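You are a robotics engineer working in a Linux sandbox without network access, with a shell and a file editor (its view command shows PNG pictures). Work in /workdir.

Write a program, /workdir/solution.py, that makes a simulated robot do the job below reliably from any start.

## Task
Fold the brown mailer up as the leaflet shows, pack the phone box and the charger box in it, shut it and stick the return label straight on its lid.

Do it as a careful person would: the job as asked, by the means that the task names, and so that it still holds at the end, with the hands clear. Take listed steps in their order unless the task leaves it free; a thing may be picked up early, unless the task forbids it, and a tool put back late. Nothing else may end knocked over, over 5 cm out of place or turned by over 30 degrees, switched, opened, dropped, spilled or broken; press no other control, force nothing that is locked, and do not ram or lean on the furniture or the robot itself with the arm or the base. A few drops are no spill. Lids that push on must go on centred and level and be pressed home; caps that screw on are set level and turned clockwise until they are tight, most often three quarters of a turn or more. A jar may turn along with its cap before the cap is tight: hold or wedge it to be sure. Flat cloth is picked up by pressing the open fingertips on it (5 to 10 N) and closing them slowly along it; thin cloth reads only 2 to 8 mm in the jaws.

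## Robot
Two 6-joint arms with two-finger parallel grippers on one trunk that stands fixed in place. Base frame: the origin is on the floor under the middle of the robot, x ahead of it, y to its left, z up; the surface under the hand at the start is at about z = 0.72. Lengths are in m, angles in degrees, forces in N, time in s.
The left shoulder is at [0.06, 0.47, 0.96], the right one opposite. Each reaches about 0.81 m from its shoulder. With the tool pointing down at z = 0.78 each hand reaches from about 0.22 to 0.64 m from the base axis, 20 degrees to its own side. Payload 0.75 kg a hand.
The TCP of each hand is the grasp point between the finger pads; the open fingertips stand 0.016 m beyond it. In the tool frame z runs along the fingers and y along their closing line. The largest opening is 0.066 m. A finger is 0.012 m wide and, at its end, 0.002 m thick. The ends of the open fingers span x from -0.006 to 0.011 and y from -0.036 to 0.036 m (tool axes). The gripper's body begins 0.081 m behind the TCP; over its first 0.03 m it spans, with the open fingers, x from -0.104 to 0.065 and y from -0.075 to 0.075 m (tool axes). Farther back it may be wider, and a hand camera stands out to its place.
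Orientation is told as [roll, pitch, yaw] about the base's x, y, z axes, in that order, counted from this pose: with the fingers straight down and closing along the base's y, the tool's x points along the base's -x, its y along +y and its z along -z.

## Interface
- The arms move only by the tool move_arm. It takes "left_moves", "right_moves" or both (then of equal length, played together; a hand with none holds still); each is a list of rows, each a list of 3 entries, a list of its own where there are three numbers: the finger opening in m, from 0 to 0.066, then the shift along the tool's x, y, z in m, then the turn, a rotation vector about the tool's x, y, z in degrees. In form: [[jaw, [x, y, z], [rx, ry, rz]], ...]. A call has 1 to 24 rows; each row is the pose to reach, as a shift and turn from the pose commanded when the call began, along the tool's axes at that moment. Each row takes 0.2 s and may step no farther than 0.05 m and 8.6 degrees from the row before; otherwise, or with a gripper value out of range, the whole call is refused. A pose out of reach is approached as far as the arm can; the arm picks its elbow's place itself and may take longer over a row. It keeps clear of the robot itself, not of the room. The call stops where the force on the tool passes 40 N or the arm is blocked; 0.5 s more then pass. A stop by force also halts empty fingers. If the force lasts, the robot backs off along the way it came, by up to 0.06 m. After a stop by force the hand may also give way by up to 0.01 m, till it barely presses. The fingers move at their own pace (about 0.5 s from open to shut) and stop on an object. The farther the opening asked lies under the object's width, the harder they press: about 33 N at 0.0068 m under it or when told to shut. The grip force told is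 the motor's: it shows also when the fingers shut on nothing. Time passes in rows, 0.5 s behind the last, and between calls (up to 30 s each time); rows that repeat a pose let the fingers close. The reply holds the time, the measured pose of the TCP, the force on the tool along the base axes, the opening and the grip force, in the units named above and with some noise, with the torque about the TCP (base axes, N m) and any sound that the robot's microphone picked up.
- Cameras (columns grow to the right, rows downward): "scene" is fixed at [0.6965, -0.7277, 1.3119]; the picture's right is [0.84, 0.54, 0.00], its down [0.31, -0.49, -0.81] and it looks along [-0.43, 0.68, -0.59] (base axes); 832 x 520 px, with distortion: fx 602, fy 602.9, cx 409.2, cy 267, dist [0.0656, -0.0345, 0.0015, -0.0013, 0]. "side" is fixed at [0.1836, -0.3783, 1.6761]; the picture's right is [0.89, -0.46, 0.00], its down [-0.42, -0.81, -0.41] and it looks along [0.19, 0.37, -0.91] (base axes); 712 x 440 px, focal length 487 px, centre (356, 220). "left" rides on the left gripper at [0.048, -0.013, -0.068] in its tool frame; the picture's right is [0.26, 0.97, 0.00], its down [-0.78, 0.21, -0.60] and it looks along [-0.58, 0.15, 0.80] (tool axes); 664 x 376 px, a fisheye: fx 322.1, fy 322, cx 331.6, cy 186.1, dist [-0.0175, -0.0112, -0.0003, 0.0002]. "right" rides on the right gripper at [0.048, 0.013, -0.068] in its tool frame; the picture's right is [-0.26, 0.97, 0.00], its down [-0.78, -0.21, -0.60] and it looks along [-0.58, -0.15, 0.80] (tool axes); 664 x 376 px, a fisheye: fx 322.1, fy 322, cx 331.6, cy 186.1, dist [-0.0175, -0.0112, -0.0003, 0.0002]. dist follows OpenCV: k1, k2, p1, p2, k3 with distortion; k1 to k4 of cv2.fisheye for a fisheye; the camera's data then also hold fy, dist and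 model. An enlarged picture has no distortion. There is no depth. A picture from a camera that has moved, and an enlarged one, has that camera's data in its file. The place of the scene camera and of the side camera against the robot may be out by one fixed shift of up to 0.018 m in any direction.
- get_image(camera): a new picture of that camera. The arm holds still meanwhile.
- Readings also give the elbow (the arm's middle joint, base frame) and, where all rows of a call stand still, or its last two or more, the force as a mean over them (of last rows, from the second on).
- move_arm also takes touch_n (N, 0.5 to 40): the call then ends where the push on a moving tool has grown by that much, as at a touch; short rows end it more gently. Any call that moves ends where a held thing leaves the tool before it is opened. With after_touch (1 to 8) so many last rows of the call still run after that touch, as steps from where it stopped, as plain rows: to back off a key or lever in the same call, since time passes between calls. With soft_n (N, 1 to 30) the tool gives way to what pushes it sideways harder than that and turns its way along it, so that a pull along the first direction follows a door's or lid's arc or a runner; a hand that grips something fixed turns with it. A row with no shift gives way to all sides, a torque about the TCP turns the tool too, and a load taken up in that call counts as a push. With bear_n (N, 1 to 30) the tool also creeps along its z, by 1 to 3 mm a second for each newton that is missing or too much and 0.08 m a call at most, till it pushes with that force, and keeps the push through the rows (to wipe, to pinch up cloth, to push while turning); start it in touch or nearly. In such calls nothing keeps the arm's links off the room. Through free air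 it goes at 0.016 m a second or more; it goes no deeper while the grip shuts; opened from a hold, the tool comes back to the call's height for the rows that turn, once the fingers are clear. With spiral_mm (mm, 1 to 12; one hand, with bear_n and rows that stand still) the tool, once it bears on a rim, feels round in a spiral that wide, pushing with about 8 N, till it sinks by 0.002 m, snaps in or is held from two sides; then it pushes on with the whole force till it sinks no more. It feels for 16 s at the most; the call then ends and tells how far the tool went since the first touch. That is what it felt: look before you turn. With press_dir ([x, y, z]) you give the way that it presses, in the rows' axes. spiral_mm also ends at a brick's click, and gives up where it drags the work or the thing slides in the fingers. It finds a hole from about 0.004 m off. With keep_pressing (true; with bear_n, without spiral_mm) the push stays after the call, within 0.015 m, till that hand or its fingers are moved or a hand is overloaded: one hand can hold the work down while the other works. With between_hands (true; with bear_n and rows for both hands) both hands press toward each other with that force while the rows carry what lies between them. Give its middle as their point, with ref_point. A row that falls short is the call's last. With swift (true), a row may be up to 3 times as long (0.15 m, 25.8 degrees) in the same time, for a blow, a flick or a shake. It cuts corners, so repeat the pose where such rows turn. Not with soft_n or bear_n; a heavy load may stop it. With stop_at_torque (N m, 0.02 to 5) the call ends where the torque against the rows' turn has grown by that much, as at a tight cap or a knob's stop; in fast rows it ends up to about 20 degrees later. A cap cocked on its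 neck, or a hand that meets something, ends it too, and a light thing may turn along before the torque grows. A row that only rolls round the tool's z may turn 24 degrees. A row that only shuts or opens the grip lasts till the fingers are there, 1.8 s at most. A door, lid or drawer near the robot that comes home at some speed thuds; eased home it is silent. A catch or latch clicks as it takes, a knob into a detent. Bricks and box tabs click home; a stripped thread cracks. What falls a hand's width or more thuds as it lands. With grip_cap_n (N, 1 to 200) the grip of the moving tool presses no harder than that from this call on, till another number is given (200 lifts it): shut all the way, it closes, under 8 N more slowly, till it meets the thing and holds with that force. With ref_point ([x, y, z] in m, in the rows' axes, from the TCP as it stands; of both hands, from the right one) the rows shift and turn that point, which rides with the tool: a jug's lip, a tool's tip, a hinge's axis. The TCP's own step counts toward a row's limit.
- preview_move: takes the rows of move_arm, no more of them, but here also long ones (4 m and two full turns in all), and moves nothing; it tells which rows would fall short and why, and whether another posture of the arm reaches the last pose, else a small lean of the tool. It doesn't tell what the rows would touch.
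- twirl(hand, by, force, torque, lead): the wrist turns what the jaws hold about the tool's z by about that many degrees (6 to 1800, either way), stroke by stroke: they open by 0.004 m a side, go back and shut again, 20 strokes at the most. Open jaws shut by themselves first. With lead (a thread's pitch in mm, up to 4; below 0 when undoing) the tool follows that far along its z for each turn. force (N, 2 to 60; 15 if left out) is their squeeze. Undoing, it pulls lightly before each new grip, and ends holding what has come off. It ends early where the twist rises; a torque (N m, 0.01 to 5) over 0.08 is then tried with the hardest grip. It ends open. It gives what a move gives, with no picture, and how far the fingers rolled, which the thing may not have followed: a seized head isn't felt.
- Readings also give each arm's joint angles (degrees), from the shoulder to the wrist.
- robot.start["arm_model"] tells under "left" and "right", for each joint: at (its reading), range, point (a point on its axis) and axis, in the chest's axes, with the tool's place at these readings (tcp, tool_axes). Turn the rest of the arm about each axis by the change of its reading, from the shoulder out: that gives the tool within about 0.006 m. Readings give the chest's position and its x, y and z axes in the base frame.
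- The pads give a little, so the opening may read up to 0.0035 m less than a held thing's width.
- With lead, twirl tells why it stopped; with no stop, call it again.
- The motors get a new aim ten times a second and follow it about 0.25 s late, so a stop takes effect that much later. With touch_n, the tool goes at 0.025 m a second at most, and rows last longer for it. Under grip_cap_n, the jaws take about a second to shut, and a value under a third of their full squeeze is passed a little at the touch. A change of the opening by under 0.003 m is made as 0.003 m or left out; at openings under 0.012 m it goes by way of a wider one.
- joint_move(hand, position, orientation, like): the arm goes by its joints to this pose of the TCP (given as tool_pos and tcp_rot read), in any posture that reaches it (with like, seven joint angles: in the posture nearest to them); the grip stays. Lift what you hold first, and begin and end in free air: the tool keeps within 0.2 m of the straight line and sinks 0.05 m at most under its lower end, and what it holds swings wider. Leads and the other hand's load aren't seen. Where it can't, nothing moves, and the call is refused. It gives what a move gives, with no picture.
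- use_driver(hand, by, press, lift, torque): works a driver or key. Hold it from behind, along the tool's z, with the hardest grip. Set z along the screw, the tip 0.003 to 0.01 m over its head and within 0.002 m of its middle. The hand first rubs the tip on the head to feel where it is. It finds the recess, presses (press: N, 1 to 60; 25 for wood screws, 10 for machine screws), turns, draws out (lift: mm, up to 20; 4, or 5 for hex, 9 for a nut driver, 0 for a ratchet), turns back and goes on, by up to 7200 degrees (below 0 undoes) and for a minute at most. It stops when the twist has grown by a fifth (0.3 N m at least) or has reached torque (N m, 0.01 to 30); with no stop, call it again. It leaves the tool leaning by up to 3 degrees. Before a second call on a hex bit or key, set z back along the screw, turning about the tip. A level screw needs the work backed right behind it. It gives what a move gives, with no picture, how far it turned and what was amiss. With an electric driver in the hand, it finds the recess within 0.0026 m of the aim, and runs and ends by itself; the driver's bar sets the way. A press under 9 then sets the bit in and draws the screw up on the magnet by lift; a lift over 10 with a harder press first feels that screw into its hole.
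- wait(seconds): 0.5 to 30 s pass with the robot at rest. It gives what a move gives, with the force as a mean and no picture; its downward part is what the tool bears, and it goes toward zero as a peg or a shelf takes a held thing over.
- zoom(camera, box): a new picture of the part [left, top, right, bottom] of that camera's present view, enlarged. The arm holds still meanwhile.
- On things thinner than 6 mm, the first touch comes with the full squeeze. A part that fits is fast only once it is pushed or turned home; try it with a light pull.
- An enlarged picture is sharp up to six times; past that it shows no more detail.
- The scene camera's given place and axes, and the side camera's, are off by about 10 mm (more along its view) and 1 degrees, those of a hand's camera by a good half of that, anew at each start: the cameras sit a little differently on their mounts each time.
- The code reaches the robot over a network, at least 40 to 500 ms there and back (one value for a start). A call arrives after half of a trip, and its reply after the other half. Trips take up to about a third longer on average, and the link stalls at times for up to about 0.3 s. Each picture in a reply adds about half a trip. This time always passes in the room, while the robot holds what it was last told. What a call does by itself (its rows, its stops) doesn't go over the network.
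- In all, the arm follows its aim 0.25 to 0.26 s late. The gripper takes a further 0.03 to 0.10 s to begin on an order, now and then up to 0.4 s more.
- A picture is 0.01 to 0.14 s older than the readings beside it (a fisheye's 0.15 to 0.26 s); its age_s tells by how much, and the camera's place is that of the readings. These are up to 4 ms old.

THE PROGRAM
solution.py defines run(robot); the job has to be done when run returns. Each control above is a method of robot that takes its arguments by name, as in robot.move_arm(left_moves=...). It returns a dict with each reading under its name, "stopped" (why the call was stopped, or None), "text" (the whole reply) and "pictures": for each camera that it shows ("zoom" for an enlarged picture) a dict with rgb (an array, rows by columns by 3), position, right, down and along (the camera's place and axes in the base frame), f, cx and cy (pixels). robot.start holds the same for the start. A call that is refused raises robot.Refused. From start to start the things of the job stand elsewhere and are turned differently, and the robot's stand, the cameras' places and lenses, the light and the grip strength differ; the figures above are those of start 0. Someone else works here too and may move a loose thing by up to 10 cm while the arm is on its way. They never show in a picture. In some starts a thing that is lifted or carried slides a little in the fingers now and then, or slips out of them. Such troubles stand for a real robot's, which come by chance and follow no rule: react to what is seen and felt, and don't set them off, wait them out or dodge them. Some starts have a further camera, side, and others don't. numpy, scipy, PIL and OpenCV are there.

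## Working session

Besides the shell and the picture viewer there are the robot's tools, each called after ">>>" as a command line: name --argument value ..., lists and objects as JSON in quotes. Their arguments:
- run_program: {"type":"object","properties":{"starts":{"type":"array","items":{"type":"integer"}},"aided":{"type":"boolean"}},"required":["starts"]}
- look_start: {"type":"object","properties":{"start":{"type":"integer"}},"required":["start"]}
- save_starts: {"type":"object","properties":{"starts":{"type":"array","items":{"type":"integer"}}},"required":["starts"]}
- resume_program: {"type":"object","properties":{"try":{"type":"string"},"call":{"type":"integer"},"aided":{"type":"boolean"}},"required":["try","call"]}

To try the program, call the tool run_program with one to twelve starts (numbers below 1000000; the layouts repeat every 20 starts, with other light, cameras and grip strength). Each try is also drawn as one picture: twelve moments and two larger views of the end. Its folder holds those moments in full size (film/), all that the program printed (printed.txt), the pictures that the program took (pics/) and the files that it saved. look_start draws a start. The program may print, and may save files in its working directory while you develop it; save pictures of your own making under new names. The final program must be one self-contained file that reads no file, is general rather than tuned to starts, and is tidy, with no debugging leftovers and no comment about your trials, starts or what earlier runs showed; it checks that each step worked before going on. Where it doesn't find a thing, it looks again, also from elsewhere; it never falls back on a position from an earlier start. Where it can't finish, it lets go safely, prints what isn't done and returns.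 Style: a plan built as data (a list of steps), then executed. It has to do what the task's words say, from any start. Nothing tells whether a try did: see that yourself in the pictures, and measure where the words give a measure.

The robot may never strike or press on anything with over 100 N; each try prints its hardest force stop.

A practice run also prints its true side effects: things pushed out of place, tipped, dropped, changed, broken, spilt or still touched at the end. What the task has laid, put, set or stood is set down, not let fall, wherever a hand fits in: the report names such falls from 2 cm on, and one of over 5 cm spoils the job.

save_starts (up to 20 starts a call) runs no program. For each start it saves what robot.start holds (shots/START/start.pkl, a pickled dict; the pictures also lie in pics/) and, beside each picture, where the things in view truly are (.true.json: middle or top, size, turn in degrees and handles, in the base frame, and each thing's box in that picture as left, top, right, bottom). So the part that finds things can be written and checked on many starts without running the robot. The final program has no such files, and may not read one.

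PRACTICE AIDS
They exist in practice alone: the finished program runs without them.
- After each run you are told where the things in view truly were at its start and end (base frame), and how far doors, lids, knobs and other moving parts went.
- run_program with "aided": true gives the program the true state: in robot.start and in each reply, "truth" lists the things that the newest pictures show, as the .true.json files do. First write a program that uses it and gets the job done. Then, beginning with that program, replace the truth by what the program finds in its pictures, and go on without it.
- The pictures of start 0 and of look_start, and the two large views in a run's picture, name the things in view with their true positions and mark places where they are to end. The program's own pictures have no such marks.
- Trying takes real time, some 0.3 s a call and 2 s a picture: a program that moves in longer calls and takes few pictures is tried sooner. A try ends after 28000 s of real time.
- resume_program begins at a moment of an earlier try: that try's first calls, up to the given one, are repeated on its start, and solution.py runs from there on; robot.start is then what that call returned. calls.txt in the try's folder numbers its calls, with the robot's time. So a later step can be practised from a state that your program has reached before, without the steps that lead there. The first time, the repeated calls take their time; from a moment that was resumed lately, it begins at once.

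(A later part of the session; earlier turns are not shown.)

View /workdir/runs/002_start0/pics/001_zoom.png

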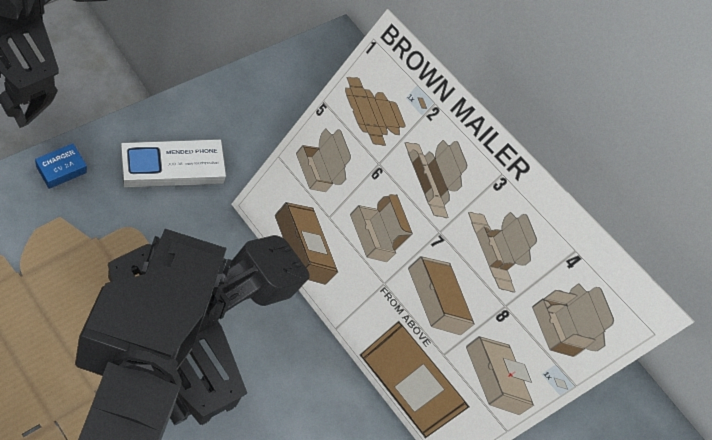

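View /workdir/runs/002_start0/pics/006_zoom.png

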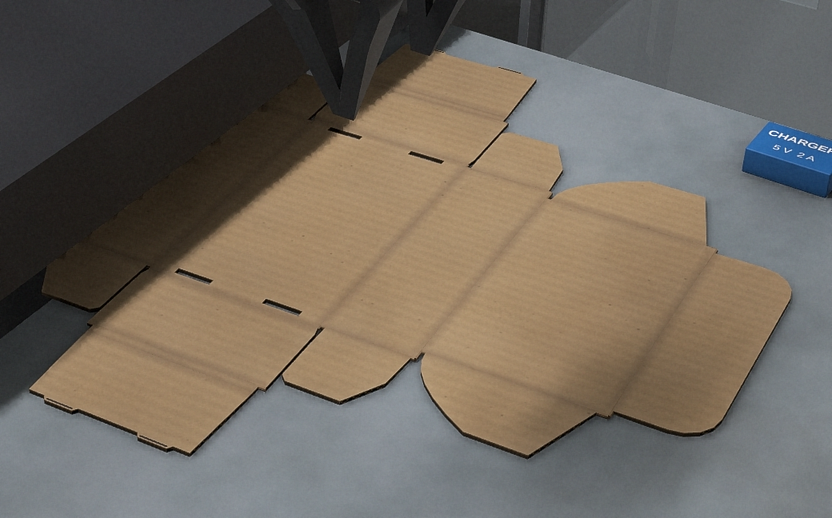

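View /workdir/runs/002_start0/pics/007_zoom.png

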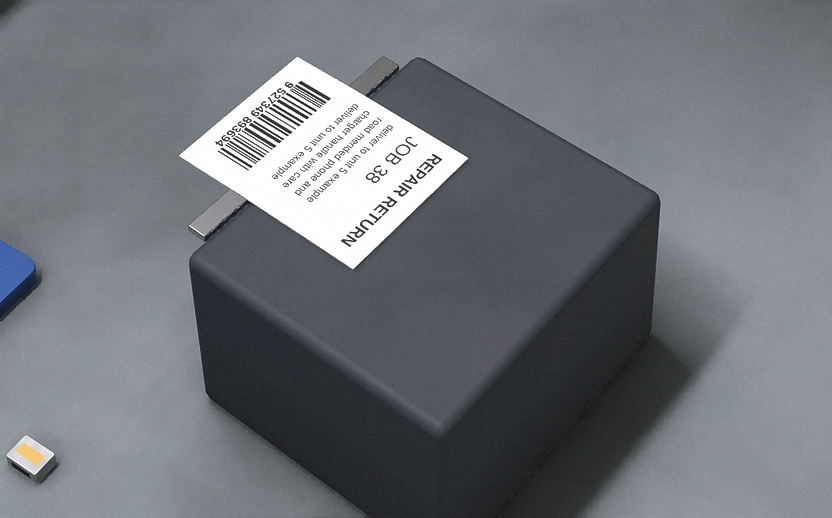

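```bash
cd /workdir; python3 -c "
import cv2,numpy as np
for k,cam in enumerate(['scene','side']):
  for h in range(2):
    ims=[cv2.resize(cv2.imread(f'shots/{s}/pics/000_{cam}.png'),(520,325),interpolation=cv2.INTER_AREA) for s in range(h*10,h*10+10)]
    for i,im in enumerate(ims): cv2.putText(im,str(h*10+i),(5,25),0,0.9,(0,255,255),2)
    ims+= [np.zeros_like(ims[0])]*2
    cv2.imwrite(f'pics/m_{cam}{h}.png',np.vstack([np.hstack(ims[i*3:i*3+3]) for i in range(4)]))
"
```

```text
(no output)
```

View /workdir/pics/m_scene0.png

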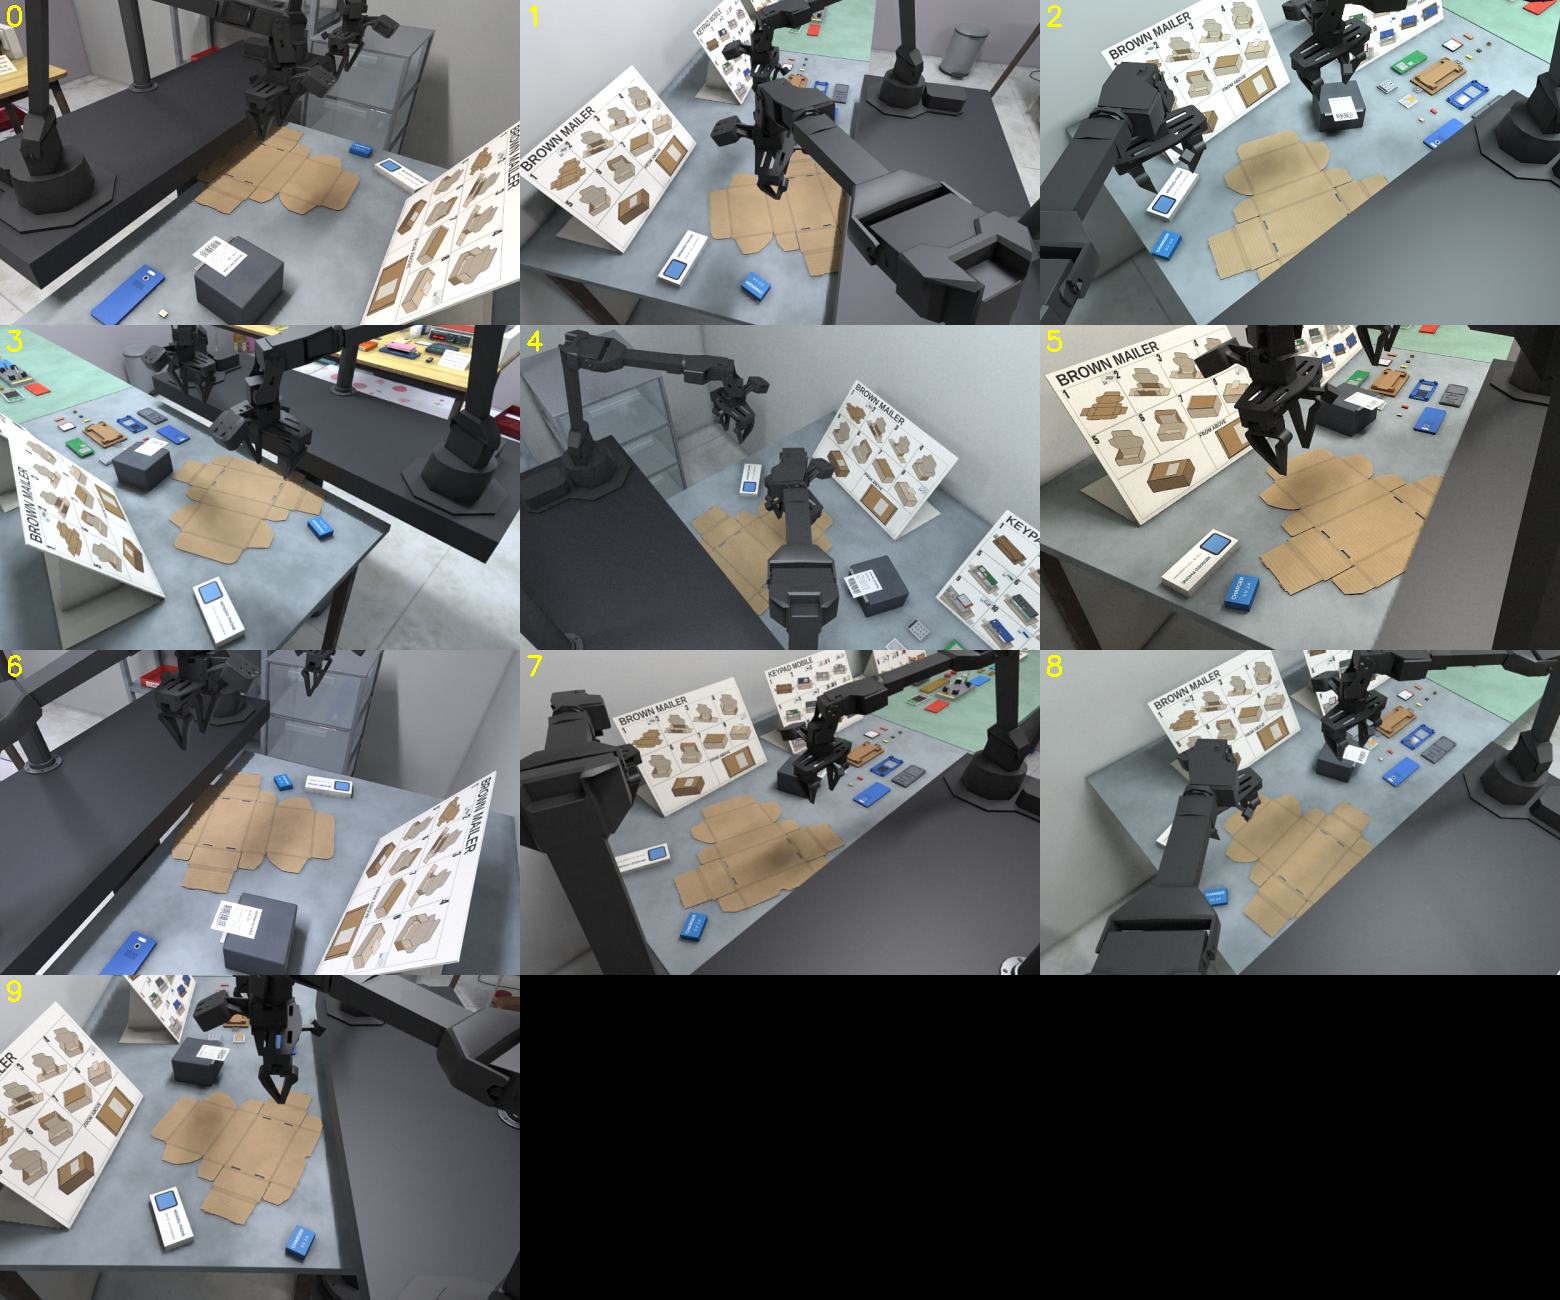

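View /workdir/pics/m_scene1.png

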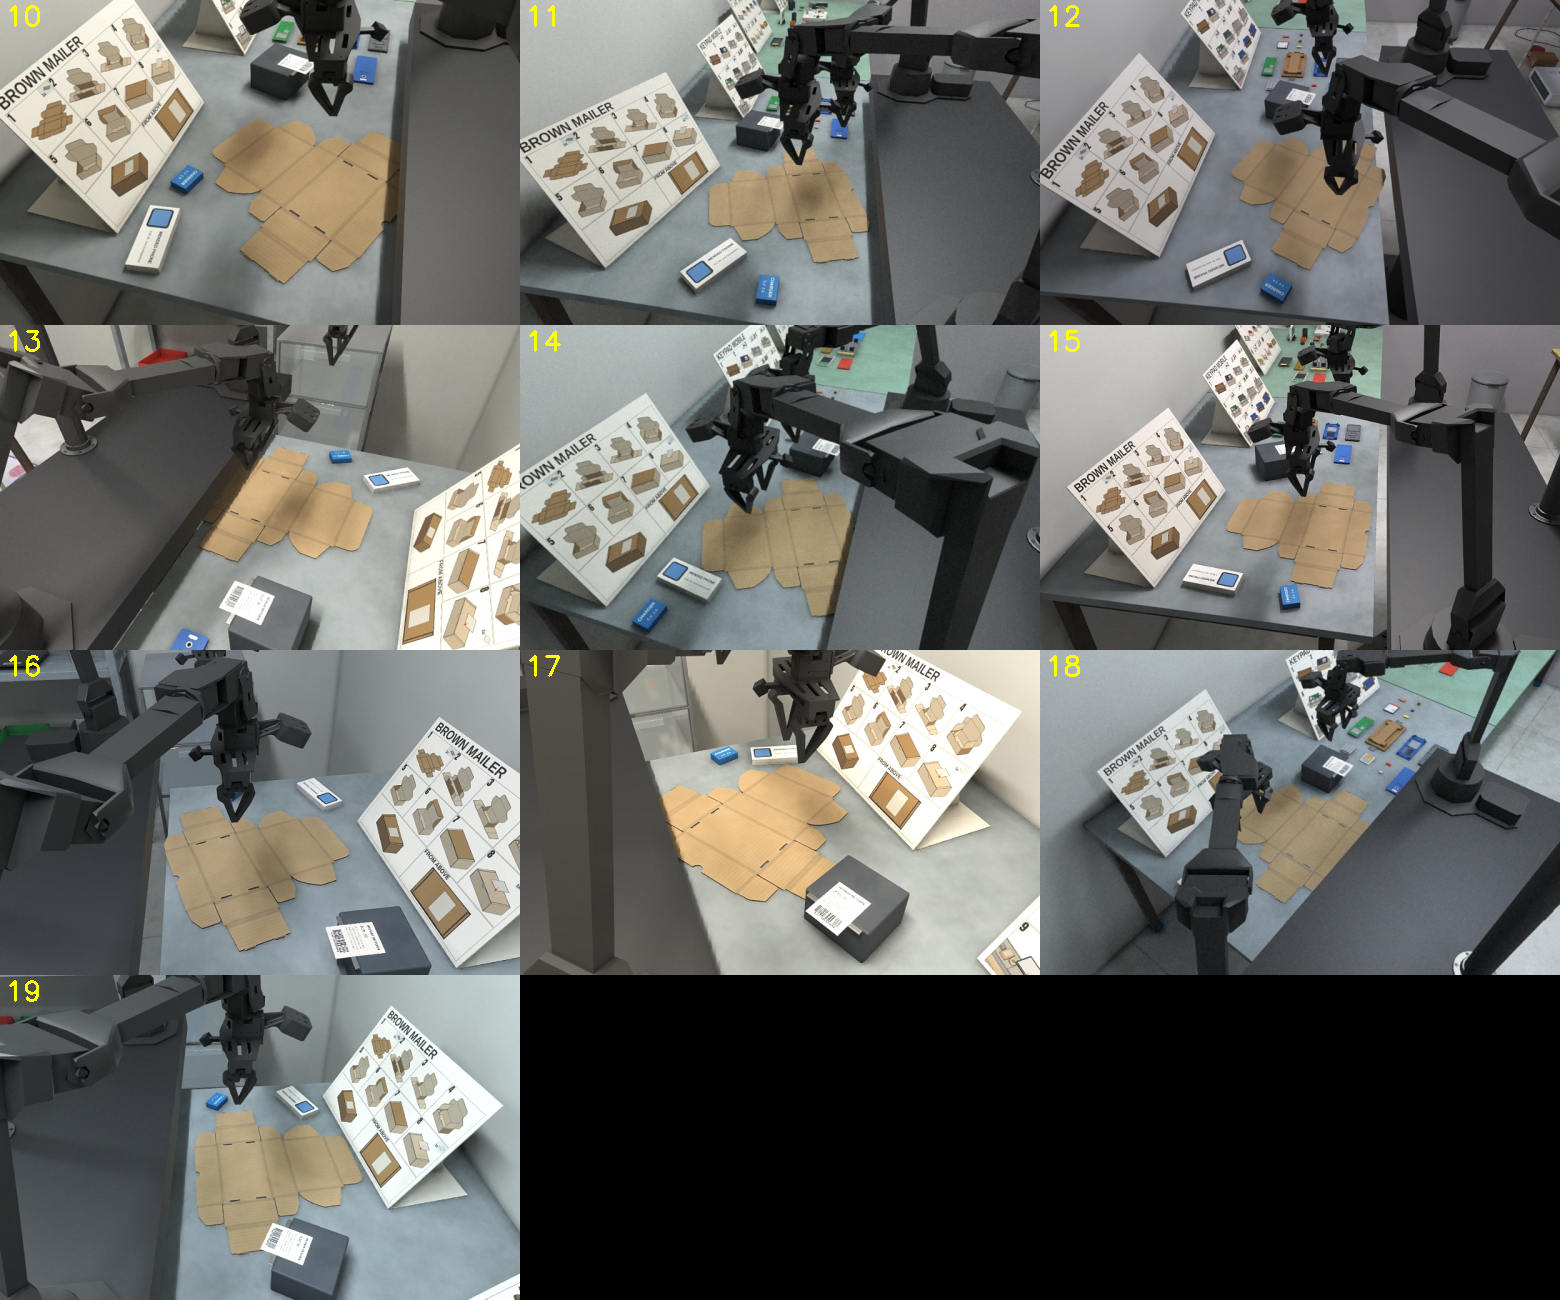

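```bash
cd /workdir; cat > solution.py <<'E'
import numpy as np, cv2
def run(robot):
    # leaflet cells
    for c in [(85,195),(150,150),(200,105),(235,70),(135,250),(190,195),(230,150),(262,115),(210,280),(280,185)]:
        robot.zoom(camera='scene',box=[c[0]-64,c[1]-40,c[0]+64,c[1]+40])
E
```

```text
(no output)
```

>>> run_program --starts '[10]' --aided true

```text
start 10: the program ran to its end; ended at 2 s after 10 calls; force stops 0; side effects: none; picture: runs/003_start10/film.png
truly, at the start (base frame, m): brown mailer middle [0.289, 0.064, 0.721], turned -117.0 degrees; phone box middle [0.588, 0.257, 0.729], turned 97.0 degrees; brown mailer inside top [0.293, 0.062, 0.723], turned -117.0 degrees; charger box middle [0.586, 0.107, 0.729], turned 72.0 degrees; return label middle [0.439, -0.277, 0.795], turned -108.0 degrees; brown mailer right lid wing middle [0.393, -0.11, 0.721], turned to 0.0 degrees (shut 90.0, open 0.0); brown mailer right back ear middle [0.311, -0.082, 0.721], turned to 0.0 degrees (shut 90.0, open 0.0); brown mailer lid middle [0.441, -0.013, 0.721], turned to -0.0 degrees (shut 90.0, open 0.0); label feeder middle [0.48, -0.29, 0.757], turned -108.0 degrees; brown mailer tuck flap middle [0.514, -0.049, 0.721], turned to -0.0 degrees (shut 90.0, open 0.0); brown mailer back wall middle [0.366, 0.025, 0.721], turned to -0.0 degrees (shut 90.0, open 0.0); brown mailer right outer wall middle [0.232, -0.051, 0.721], turned to -0.0 degrees (shut 90.0, open 0.0); brown mailer right wall top middle [0.217, -0.08, 0.721], turned to 0.0 degrees (shut 90.0, open 0.0); brown mailer left outer wall middle [0.346, 0.178, 0.721], turned to -0.0 degrees (shut 90.0, open 0.0); brown mailer right inner wall middle [0.202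, -0.109, 0.721], turned to 0.0 degrees (shut 90.0, open 0.0); brown mailer left wall top middle [0.361, 0.207, 0.721], turned to 0.0 degrees (shut 90.0, open 0.0)
truly, at the end (base frame, m): brown mailer middle [0.289, 0.064, 0.721], turned -117.0 degrees; phone box middle [0.588, 0.257, 0.729], turned 97.0 degrees; brown mailer inside top [0.293, 0.062, 0.723], turned -117.0 degrees; charger box middle [0.586, 0.107, 0.729], turned 72.0 degrees; return label middle [0.439, -0.277, 0.795], turned -108.0 degrees; brown mailer right lid wing middle [0.393, -0.11, 0.721], turned to 0.0 degrees (shut 90.0, open 0.0); brown mailer right back ear middle [0.311, -0.082, 0.721], turned to 0.0 degrees (shut 90.0, open 0.0); brown mailer lid middle [0.441, -0.013, 0.721], turned to -0.0 degrees (shut 90.0, open 0.0); label feeder middle [0.48, -0.29, 0.757], turned -108.0 degrees; brown mailer tuck flap middle [0.514, -0.049, 0.721], turned to -0.0 degrees (shut 90.0, open 0.0); brown mailer back wall middle [0.366, 0.025, 0.721], turned to -0.0 degrees (shut 90.0, open 0.0); brown mailer right outer wall middle [0.232, -0.051, 0.721], turned to -0.0 degrees (shut 90.0, open 0.0); brown mailer right wall top middle [0.217, -0.08, 0.721], turned to 0.0 degrees (shut 90.0, open 0.0); brown mailer left outer wall middle [0.346, 0.178, 0.721], turned to -0.0 degrees (shut 90.0, open 0.0); brown mailer right inner wall middle [0.202, -0.109, 0.721], turned to 0.0 degrees (shut 90.0, open 0.0); brown mailer left wall top middle [0.361, 0.207, 0.721], turned to 0.0 degrees (shut 90.0, open 0.0)
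truly, parts that move: brown mailer right lid wing turns from 90 (shut) to 0 (open) degrees: 0 at the start, 0 to 0 on the way, 0 at the end; brown mailer right back ear turns from 90 (shut) to 0 (open) degrees: 0 at the start, 0 to 0 on the way, 0 at the end; brown mailer lid turns from 90 (shut) to 0 (open) degrees: -0 at the start, -0 to -0 on the way, -0 at the end; brown mailer tuck flap turns from 90 (shut) to 0 (open) degrees: -0 at the start, -0 to -0 on the way, -0 at the end; brown mailer back wall turns from 90 (shut) to 0 (open) degrees: -0 at the start, -0 to -0 on the way, -0 at the end; brown mailer right outer wall turns from 90 (shut) to 0 (open) degrees: -0 at the start, -0 to -0 on the way, -0 at the end; brown mailer right wall top turns from 90 (shut) to 0 (open) degrees: 0 at the start, 0 to 0 on the way, 0 at the end; brown mailer left outer wall turns from 90 (shut) to 0 (open) degrees: -0 at the start, -0 to -0 on the way, -0 at the end
```

```bash
cd /workdir; cat > rect.py <<'E'
import cv2,numpy as np,json,glob
D='runs/003_start10/pics/'
sc=json.load(open(D+'000_scene.json'))
# leaflet plane rays from 4 grid points in scene image
def ray(u,v):
    K=np.array([[sc['f'],0,sc['cx']],[0,sc['fy'],sc['cy']],[0,0,1]])
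    return cv2.undistortPoints(np.array([[[u,v]]],float),K,np.array(sc['dist']))[0,0]
src=np.float32([ray(-28,132),ray(236,-22),ray(327,165),ray(172,375)])
W,H=1800,1500
Hm=cv2.getPerspectiveTransform(np.float32([[0,0],[W,0],[W,H],[0,H]]),src)
uu,vv=np.meshgrid(np.arange(W),np.arange(H))
p=np.stack([uu,vv,np.ones_like(uu)],-1)@Hm.T; x=p[...,0]/p[...,2]; y=p[...,1]/p[...,2]
out=np.zeros((H,W,3),np.uint8); best=np.full((H,W),1e9)
for f in sorted(glob.glob(D+'*zoom.json')):
    c=json.load(open(f)); im=cv2.imread(f[:-4]+'png')
    u=(x*c['f']+c['cx']).astype(np.float32); v=(y*c['f']+c['cy']).astype(np.float32)
    w=cv2.remap(im,u,v,cv2.INTER_CUBIC); d=np.maximum(abs(u-416)/416,abs(v-260)/260)
    m=(d<1)&(d<best); out[m]=w[m]; best[m]=d[m]
cv2.imwrite('pics/leaf.png',out)
E
python3 rect.py
```

```text
(no output)
```

View /workdir/pics/leaf.png

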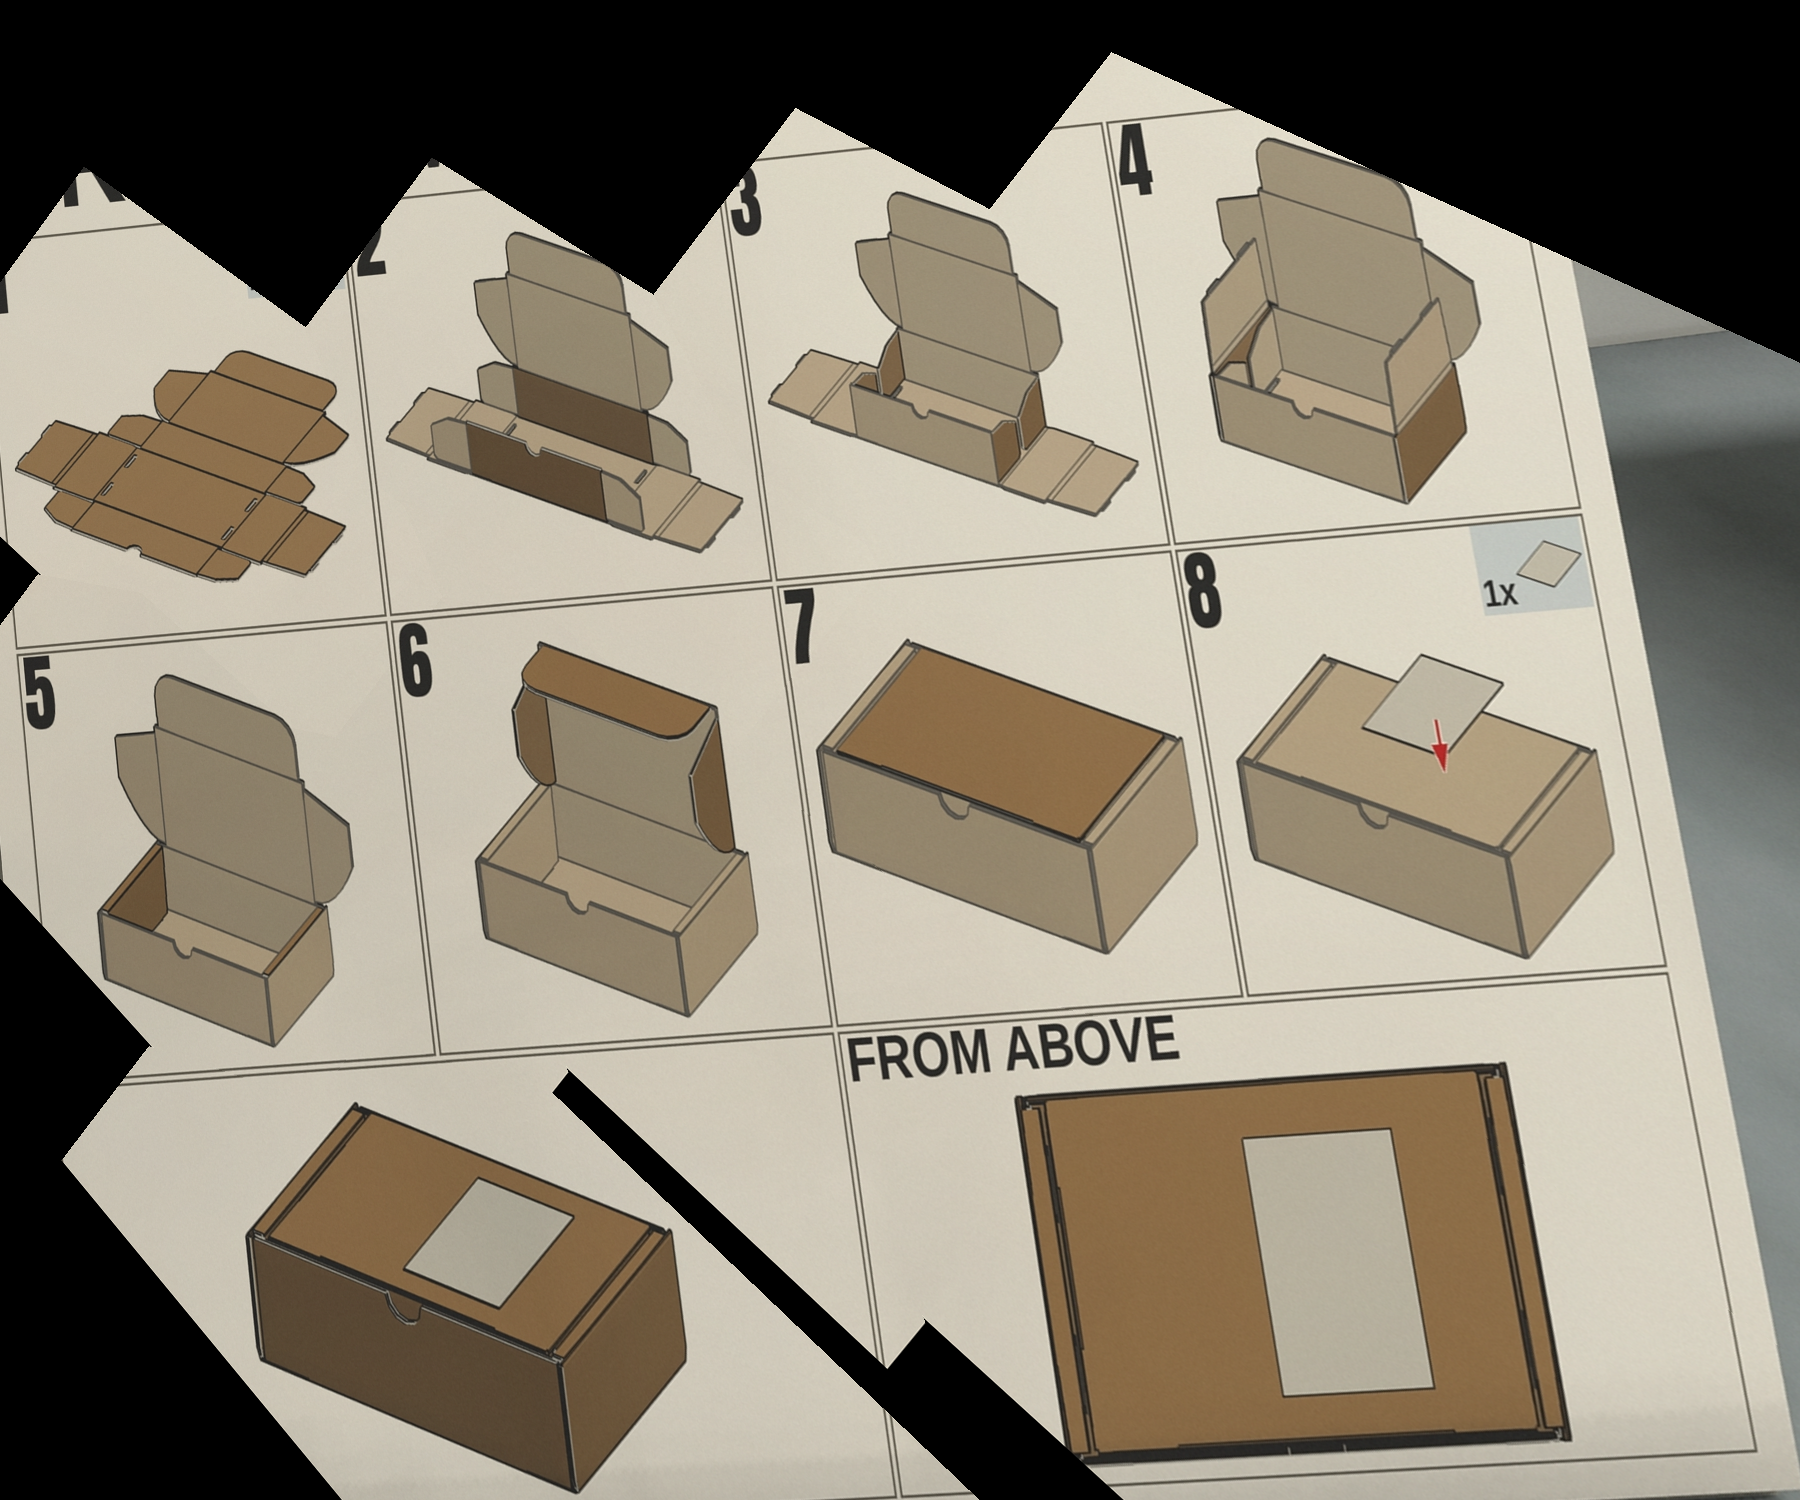

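```bash
cd /workdir; pip list 2>/dev/null | head -40; which gcc g++ cc; cat > solution.py <<'E'
import numpy as np, time
def show(r):
    print({k:v for k,v in r.items() if k not in('pictures','text','truth','arm_model')}); print(list(r['pictures']), 'truth' in r and len(r['truth']))
def run(robot):
    t=time.time()
    print(robot.start['truth'] if isinstance(robot.start['truth'],dict) else robot.start['truth'][:2])
    r=robot.move_arm(left_moves=[[0.066,[0,0,0.02*i],[0,0,0]] for i in range(1,4)])
    print(r['text']); show(r); print('real',time.time()-t); t=time.time()
    r=robot.move_arm(left_moves=[[0.0,[0,0,0],[0,0,0]] for i in range(1,4)],right_moves=[[0.0,[0,0,0],[0,0,0]] for i in range(1,4)])
    show(r); print('real',time.time()-t); t=time.time()
    r=robot.get_image(camera='left'); print(r['text']); show(r); print('real',time.time()-t); t=time.time()
    r=robot.get_image(camera='right'); print('real',time.time()-t); t=time.time()
    r=robot.zoom(camera='left',box=[232,120,432,240]); print(r['text']); print({k:(v if k!='rgb' else v.shape) for k,v in r['pictures']['zoom'].items()});print('real',time.time()-t); t=time.time()
    r=robot.wait(seconds=0.5); print(r['text']); show(r); print('real',time.time()-t); t=time.time()
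    r=robot.preview_move(left_moves=[[0.066,[0.2,-0.1,0.15],[0,0,0]],[0.066,[0.3,-0.1,0.15],[0,0,0]],[0.066,[-0.2,-0.3,0.15],[0,0,0]]]); print(r['text']); show(r);print('real',time.time()-t); t=time.time()
    r=robot.zoom(camera='scene',box=[350,100,560,230])
    r=robot.get_image(camera='scene');print('real',time.time()-t); t=time.time()
E
```

```text
which: no gcc in (/usr/local/sbin:/usr/local/bin:/usr/sbin:/usr/bin:/sbin:/bin)
which: no g++ in (/usr/local/sbin:/usr/local/bin:/usr/sbin:/usr/bin:/sbin:/bin)
which: no cc in (/usr/local/sbin:/usr/local/bin:/usr/sbin:/usr/bin:/sbin:/bin)
```

>>> run_program --starts '[0]' --aided true

```text
start 0: the program ran to its end; ended at 4 s after 9 calls; force stops 0; side effects: none; picture: runs/004_start0/film.png
truly, at the start (base frame, m): brown mailer middle [0.232, -0.017, 0.721], turned -86.0 degrees; phone box middle [0.59, 0.134, 0.729], turned -25.0 degrees; brown mailer inside top [0.236, -0.017, 0.723], turned -86.0 degrees; charger box middle [0.458, 0.197, 0.729], turned -1.0 degrees; return label middle [0.398, -0.395, 0.795], turned -94.0 degrees; brown mailer right back ear middle [0.324, -0.131, 0.721], turned to 0.0 degrees (shut 90.0, open 0.0); brown mailer right lid wing middle [0.41, -0.114, 0.721], turned to 0.0 degrees (shut 90.0, open 0.0); brown mailer left lid wing middle [0.396, 0.102, 0.721], turned to 0.0 degrees (shut 90.0, open 0.0); brown mailer left back ear middle [0.309, 0.108, 0.721], turned to 0.0 degrees (shut 90.0, open 0.0); brown mailer right wall top middle [0.242, -0.178, 0.721], turned to 0.0 degrees (shut 90.0, open 0.0); brown mailer right inner wall middle [0.244, -0.21, 0.721], turned to 0.0 degrees (shut 90.0, open 0.0); brown mailer right outer wall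 middle [0.24, -0.145, 0.721], turned to -0.0 degrees (shut 90.0, open 0.0); brown mailer lid middle [0.402, -0.006, 0.721], turned to -0.0 degrees (shut 90.0, open 0.0); brown mailer back wall middle [0.318, -0.011, 0.721], turned to -0.0 degrees (shut 90.0, open 0.0); brown mailer left wall top middle [0.221, 0.144, 0.721], turned to 0.0 degrees (shut 90.0, open 0.0); brown mailer left outer wall middle [0.224, 0.111, 0.721], turned to -0.0 degrees (shut 90.0, open 0.0)
truly, at the end (base frame, m): brown mailer middle [0.232, -0.017, 0.721], turned -86.0 degrees; phone box middle [0.59, 0.134, 0.729], turned -25.0 degrees; brown mailer inside top [0.236, -0.017, 0.723], turned -86.0 degrees; charger box middle [0.458, 0.197, 0.729], turned -1.0 degrees; return label middle [0.398, -0.395, 0.795], turned -94.0 degrees; brown mailer left lid wing middle [0.396, 0.102, 0.721], turned to 0.0 degrees (shut 90.0, open 0.0); brown mailer left back ear middle [0.309, 0.108, 0.721], turned to 0.0 degrees (shut 90.0, open 0.0); brown mailer right back ear middle [0.324, -0.131, 0.721], turned to 0.0 degrees (shut 90.0, open 0.0); brown mailer right lid wing middle [0.41, -0.114, 0.721], turned to 0.0 degrees (shut 90.0, open 0.0); brown mailer lid middle [0.402, -0.006, 0.721], turned to -0.0 degrees (shut 90.0, open 0.0); brown mailer left wall top middle [0.221, 0.144, 0.721], turned to 0.0 degrees (shut 90.0, open 0.0); brown mailer left outer wall middle [0.224, 0.111, 0.721], turned to -0.0 degrees (shut 90.0, open 0.0); brown mailer left inner wall middle [0.219, 0.176, 0.721], turned to 0.0 degrees (shut 90.0, open 0.0); brown mailer back wall middle [0.318, -0.011, 0.721], turned to -0.0 degrees (shut 90.0, open 0.0); brown mailer tuck flap middle [0.482, -0.001, 0.721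], turned to -0.0 degrees (shut 90.0, open 0.0); brown mailer right wall top middle [0.242, -0.178, 0.721], turned to 0.0 degrees (shut 90.0, open 0.0)
truly, parts that move: brown mailer right back ear turns from 90 (shut) to 0 (open) degrees: 0 at the start, 0 to 0 on the way, 0 at the end; brown mailer right lid wing turns from 90 (shut) to 0 (open) degrees: 0 at the start, 0 to 0 on the way, 0 at the end; brown mailer left lid wing turns from 90 (shut) to 0 (open) degrees: 0 at the start, 0 to 0 on the way, 0 at the end; brown mailer left back ear turns from 90 (shut) to 0 (open) degrees: 0 at the start, 0 to 0 on the way, 0 at the end; brown mailer right wall top turns from 90 (shut) to 0 (open) degrees: 0 at the start, 0 to 0 on the way, 0 at the end; brown mailer right inner wall turns from 90 (shut) to 0 (open) degrees: 0 at the start, 0 to 0 on the way, 0 at the end; brown mailer right outer wall turns from 90 (shut) to 0 (open) degrees: -0 at the start, -0 to -0 on the way, -0 at the end; brown mailer lid turns from 90 (shut) to 0 (open) degrees: -0 at the start, -0 to -0 on the way, -0 at the end
aken
{'stopped': None, 'taken': ''}
['left'] 16
real 0.8024284839630127
real 0.6215012073516846
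3.16 times; it has an f, cx and cy of its own
{'position': array([0.3396, 0.145 , 0.9821]), 'right': array([-0.2517,  0.9677,  0.0096]), 'down': array([0.7821, 0.1976, 0.5911]), 'along': array([ 0.5701,  0.1562, -0.8066]), 'f': 1016.5, 'cx': 330.5, 'cy': 352.5, 'age_s': 0.194, 'rgb': (664, 664, 3)}
real 0.7227706909179688
time: 4.1
left_tool_pos: [0.3862, 0.1572, 0.9142]
left_tcp_rot: [0.5, 0.6, -0.2]
left_contact_force: [-0.1, -2.0, 1.3]
left_mean force: [0.69, -1.45, 1.71]
left_wrist_torque: [0.06, 0.01, 0.03]
left_gripper_width: 0.0
left_grasp_force: 25.5
left_joint angles: [43.8, 22.8, 0.0, 86.5, 0.1, 71.4, 43.5]
left_elbow: [0.184, 0.3511, 1.213]
right_tool_pos: [0.3758, -0.1815, 0.9532]
right_tcp_rot: [-0.8, 0.8, 0.1]
right_contact_force: [0.4, 1.1, 0.9]
right_mean force: [0.9, 1.19, 0.3]
right_wrist_torque: [-0.11, 0.02, 0.01]
right_gripper_width: 0.0
right_grasp_force: 26.0
right_joint angles: [42.4, 16.5, 0.0, 88.5, 0.0, 76.2, 42.2]
right_elbow: [0.165, -0.3741, 1.2309]
chest position: [-0.0001, 0.0001, 0.9602]
chest axes: [[1.0, 0.0, 0.0], [0.0, 1.0, 0.0], [0.0, 0.0, 1.0]]
{'stopped': None, 'time': 4.1, 'left_tool_pos': [0.3862, 0.1572, 0.9142], 'left_tcp_rot': [0.5, 0.6, -0.2], 'left_contact_force': [-0.1, -2.0, 1.3], 'left_mean force': [0.69, -1.45, 1.71], 'left_wrist_torque': [0.06, 0.01, 0.03], 'left_gripper_width': 0.0, 'left_grasp_force': 25.5, 'left_joint angles': [43.8, 22.8, 0.0, 86.5, 0.1, 71.4, 43.5], 'left_elbow': [0.184, 0.3511, 1.213], 'right_tool_pos': [0.3758, -0.1815, 0.9532], 'right_tcp_rot': [-0.8, 0.8, 0.1], 'right_contact_force': [0.4, 1.1, 0.9], 'right_mean force': [0.9, 1.19, 0.3], 'right_wrist_torque': [-0.11, 0.02, 0.01], 'right_gripper_width': 0.0, 'right_grasp_force': 26.0, 'right_joint angles': [42.4, 16.5, 0.0, 88.5, 0.0, 76.2, 42.2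], 'right_elbow': [0.165, -0.3741, 1.2309], 'chest position': [-0.0001, 0.0001, 0.9602], 'chest axes': [[1.0, 0.0, 0.0], [0.0, 1.0, 0.0], [0.0, 0.0, 1.0]]}
[] 16
real 0.37328648567199707
left hand would fall short: row 1, 2, 3 (row 1: the arm would meet the robot's body; short by 0.025 m and 0.0 degrees; no clear posture reaches the last pose from here)
{'stopped': None, 'left hand would fall short': "row 1, 2, 3 (row 1: the arm would meet the robot's body; short by 0.025 m and 0.0 degrees; no clear posture reaches the last pose from here)"}
[] 16
real 0.16280221939086914
real 1.3720247745513916
```

```bash
cd /workdir; d=$(ls -d runs/* | tail -1); cat $d/printed.txt $d/calls.txt; ls $d/pics
```

```text
[{'name': 'brown mailer', 'centre': [0.232, -0.017, 0.721], 'size': [0.196, 0.113, 0.003], 'yaw': -86.0, 'tilt': 0, 'foot_top_z': [0.72, 0.723]}, {'name': 'phone box', 'centre': [0.59, 0.134, 0.729], 'size': [0.132, 0.058, 0.018], 'yaw': -25.0, 'tilt': 0, 'foot_top_z': [0.72, 0.738]}]
time: 1.2
left_tool_pos: [0.3867, 0.1572, 0.9169]
left_tcp_rot: [0.4, 0.3, -0.3]
left_contact_force: [-0.6, -0.7, 1.8]
left_wrist_torque: [0.07, 0.0, 0.03]
left_gripper_width: 0.066
left_grasp_force: 0.0
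left_joint angles: [43.8, 22.6, 0.0, 86.4, -0.1, 71.6, 43.5]
left_elbow: [0.1831, 0.3521, 1.2141]
right_tool_pos: [0.3763, -0.182, 0.9533]
right_tcp_rot: [-1.0, 0.7, 0.2]
right_contact_force: [1.0, 0.5, 0.1]
right_wrist_torque: [-0.03, 0.11, 0.04]
right_gripper_width: 0.066
right_grasp_force: 0.0
right_joint angles: [42.4, 16.5, 0.0, 88.5, -0.2, 76.2, 42.2]
right_elbow: [0.165, -0.3741, 1.2309]
left joints allow a turn about the tool's z of: [210.0, -130.0]
chest position: [-0.0001, 0.0001, 0.9602]
chest axes: [[1.0, 0.0, 0.0], [0.0, 1.0, 0.0], [0.0, 0.0, 1.0]]
{'stopped': None, 'time': 1.2, 'left_tool_pos': [0.3867, 0.1572, 0.9169], 'left_tcp_rot': [0.4, 0.3, -0.3], 'left_contact_force': [-0.6, -0.7, 1.8], 'left_wrist_torque': [0.07, 0.0, 0.03], 'left_gripper_width': 0.066, 'left_grasp_force': 0.0, 'left_joint angles': [43.8, 22.6, 0.0, 86.4, -0.1, 71.6, 43.5], 'left_elbow': [0.1831, 0.3521, 1.2141], 'right_tool_pos': [0.3763, -0.182, 0.9533], 'right_tcp_rot': [-1.0, 0.7, 0.2], 'right_contact_force': [1.0, 0.5, 0.1], 'right_wrist_torque': [-0.03, 0.11, 0.04], 'right_gripper_width': 0.066, 'right_grasp_force': 0.0, 'right_joint angles': [42.4, 16.5, 0.0, 88.5, -0.2, 76.2, 42.2], 'right_elbow': [0.165, -0.3741, 1.2309], "left joints allow a turn about the tool's z of": [210.0, -130.0], 'chest position': [-0.0001, 0.0001, 0.9602], 'chest axes': [[1.0, 0.0, 0.0], [0.0, 1.0, 0.0], [0.0, 0.0, 1.0]]}
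[] 16
real 0.4857048988342285
{'stopped': None, 'time': 2.8, 'left_tool_pos': [0.3863, 0.157, 0.9145], 'left_tcp_rot': [0.4, 0.6, -0.2], 'left_contact_force': [1.0, -1.2, 1.8], 'left_mean force': [0.15, -0.52, 1.38], 'left_wrist_torque': [0.09, 0.01, 0.06], 'left_gripper_width': 0.0, 'left_grasp_force': 26.0, 'left_joint angles': [43.8, 22.8, 0.0, 86.5, 0.1, 71.4, 43.5], 'left_elbow': [0.184, 0.352, 1.213], 'right_tool_pos': [0.3759, -0.1815, 0.9533], 'right_tcp_rot': [-0.8, 0.8, 0.1], 'right_contact_force': [0.5, 1.2, 0.4], 'right_mean force': [0.52, 0.92, 0.11], 'right_wrist_torque': [-0.07, 0.0, -0.03], 'right_gripper_width': 0.0, 'right_grasp_force': 25.5, 'right_joint angles': [42.4, 16.5, 0.0, 88.5, 0.0, 76.2, 42.2], 'right_elbow': [0.165, -0.3741, 1.2309], "left joints allow a turn about the tool's z of": [210.0, -130.0], "right joints allow a turn about the tool's z of": [130.0, -210.0], 'chest position': [-0.0001, 0.0001, 0.9602], 'chest axes': [[1.0, 0.0, 0.0], [0.0, 1.0, 0.0], [0.0, 0.0, 1.0]]}
[] 16
real 0.5543463230133057
taken
{'stopped': None, 'taken': ''}
['left'] 16
real 0.8024284839630127
real 0.6215012073516846
3.16 times; it has an f, cx and cy of its own
{'position': array([0.3396, 0.145 , 0.9821]), 'right': array([-0.2517,  0.9677,  0.0096]), 'down': array([0.7821, 0.1976, 0.5911]), 'along': array([ 0.5701,  0.1562, -0.8066]), 'f': 1016.5, 'cx': 330.5, 'cy': 352.5, 'age_s': 0.194, 'rgb': (664, 664, 3)}
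real 0.7227706909179688
time: 4.1
left_tool_pos: [0.3862, 0.1572, 0.9142]
left_tcp_rot: [0.5, 0.6, -0.2]
left_contact_force: [-0.1, -2.0, 1.3]
left_mean force: [0.69, -1.45, 1.71]
left_wrist_torque: [0.06, 0.01, 0.03]
left_gripper_width: 0.0
left_grasp_force: 25.5
left_joint angles: [43.8, 22.8, 0.0, 86.5, 0.1, 71.4, 43.5]
left_elbow: [0.184, 0.3511, 1.213]
right_tool_pos: [0.3758, -0.1815, 0.9532]
right_tcp_rot: [-0.8, 0.8, 0.1]
right_contact_force: [0.4, 1.1, 0.9]
right_mean force: [0.9, 1.19, 0.3]
right_wrist_torque: [-0.11, 0.02, 0.01]
right_gripper_width: 0.0
right_grasp_force: 26.0
right_joint angles: [42.4, 16.5, 0.0, 88.5, 0.0, 76.2, 42.2]
right_elbow: [0.165, -0.3741, 1.2309]
chest position: [-0.0001, 0.0001, 0.9602]
chest axes: [[1.0, 0.0, 0.0], [0.0, 1.0, 0.0], [0.0, 0.0, 1.0]]
{'stopped': None, 'time': 4.1, 'left_tool_pos': [0.3862, 0.1572, 0.9142], 'left_tcp_rot': [0.5, 0.6, -0.2], 'left_contact_force': [-0.1, -2.0, 1.3], 'left_mean force': [0.69, -1.45, 1.71], 'left_wrist_torque': [0.06, 0.01, 0.03], 'left_gripper_width': 0.0, 'left_grasp_force': 25.5, 'left_joint angles': [43.8, 22.8, 0.0, 86.5, 0.1, 71.4, 43.5], 'left_elbow': [0.184, 0.3511, 1.213], 'right_tool_pos': [0.3758, -0.1815, 0.9532], 'right_tcp_rot': [-0.8, 0.8, 0.1], 'right_contact_force': [0.4, 1.1, 0.9], 'right_mean force': [0.9, 1.19, 0.3], 'right_wrist_torque': [-0.11, 0.02, 0.01], 'right_gripper_width': 0.0, 'right_grasp_force': 26.0, 'right_joint angles': [42.4, 16.5, 0.0, 88.5, 0.0, 76.2, 42.2], 'right_elbow': [0.165, -0.3741, 1.2309], 'chest position': [-0.0001, 0.0001, 0.9602], 'chest axes': [[1.0, 0.0, 0.0], [0.0, 1.0, 0.0], [0.0, 0.0, 1.0]]}
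[] 16
real 0.37328648567199707
left hand would fall short: row 1, 2, 3 (row 1: the arm would meet the robot's body; short by 0.025 m and 0.0 degrees; no clear posture reaches the last pose from here)
{'stopped': None, 'left hand would fall short': "row 1, 2, 3 (row 1: the arm would meet the robot's body; short by 0.025 m and 0.0 degrees; no clear posture reaches the last pose from here)"}
[] 16
real 0.16280221939086914
real 1.3720247745513916
1 1.2 s move_arm
2 2.8 s move_arm
3 2.8 s get_image
4 2.9 s get_image
5 3.0 s zoom
6 4.1 s wait
7 4.1 s preview_move
8 4.1 s zoom
9 4.2 s get_image
000_left.json
000_left.png
000_right.json
000_right.png
000_scene.json
000_scene.png
000_side.json
000_side.png
003_left.json
003_left.png
004_right.json
004_right.png
005_zoom.json
005_zoom.png
008_zoom.json
008_zoom.png
009_scene.json
009_scene.png
```

```bash
cd /workdir; python3 -c "
import cv2,numpy as np
D='runs/004_start0/pics/'
a=cv2.imread(D+'003_left.png');b=cv2.imread(D+'004_right.png');c=cv2.imread(D+'005_zoom.png');d=cv2.imread(D+'008_zoom.png')
o=np.zeros((376+664,664+832,3),np.uint8);o[:376,:664]=a;o[:376,664:1328]=b;o[376:,:664]=c;o[376:376+d.shape[0],664:664+d.shape[1]]=d
cv2.imwrite('pics/t.png',(255*(o/255.)**0.6).astype(np.uint8))"
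```

```text
(no output)
```

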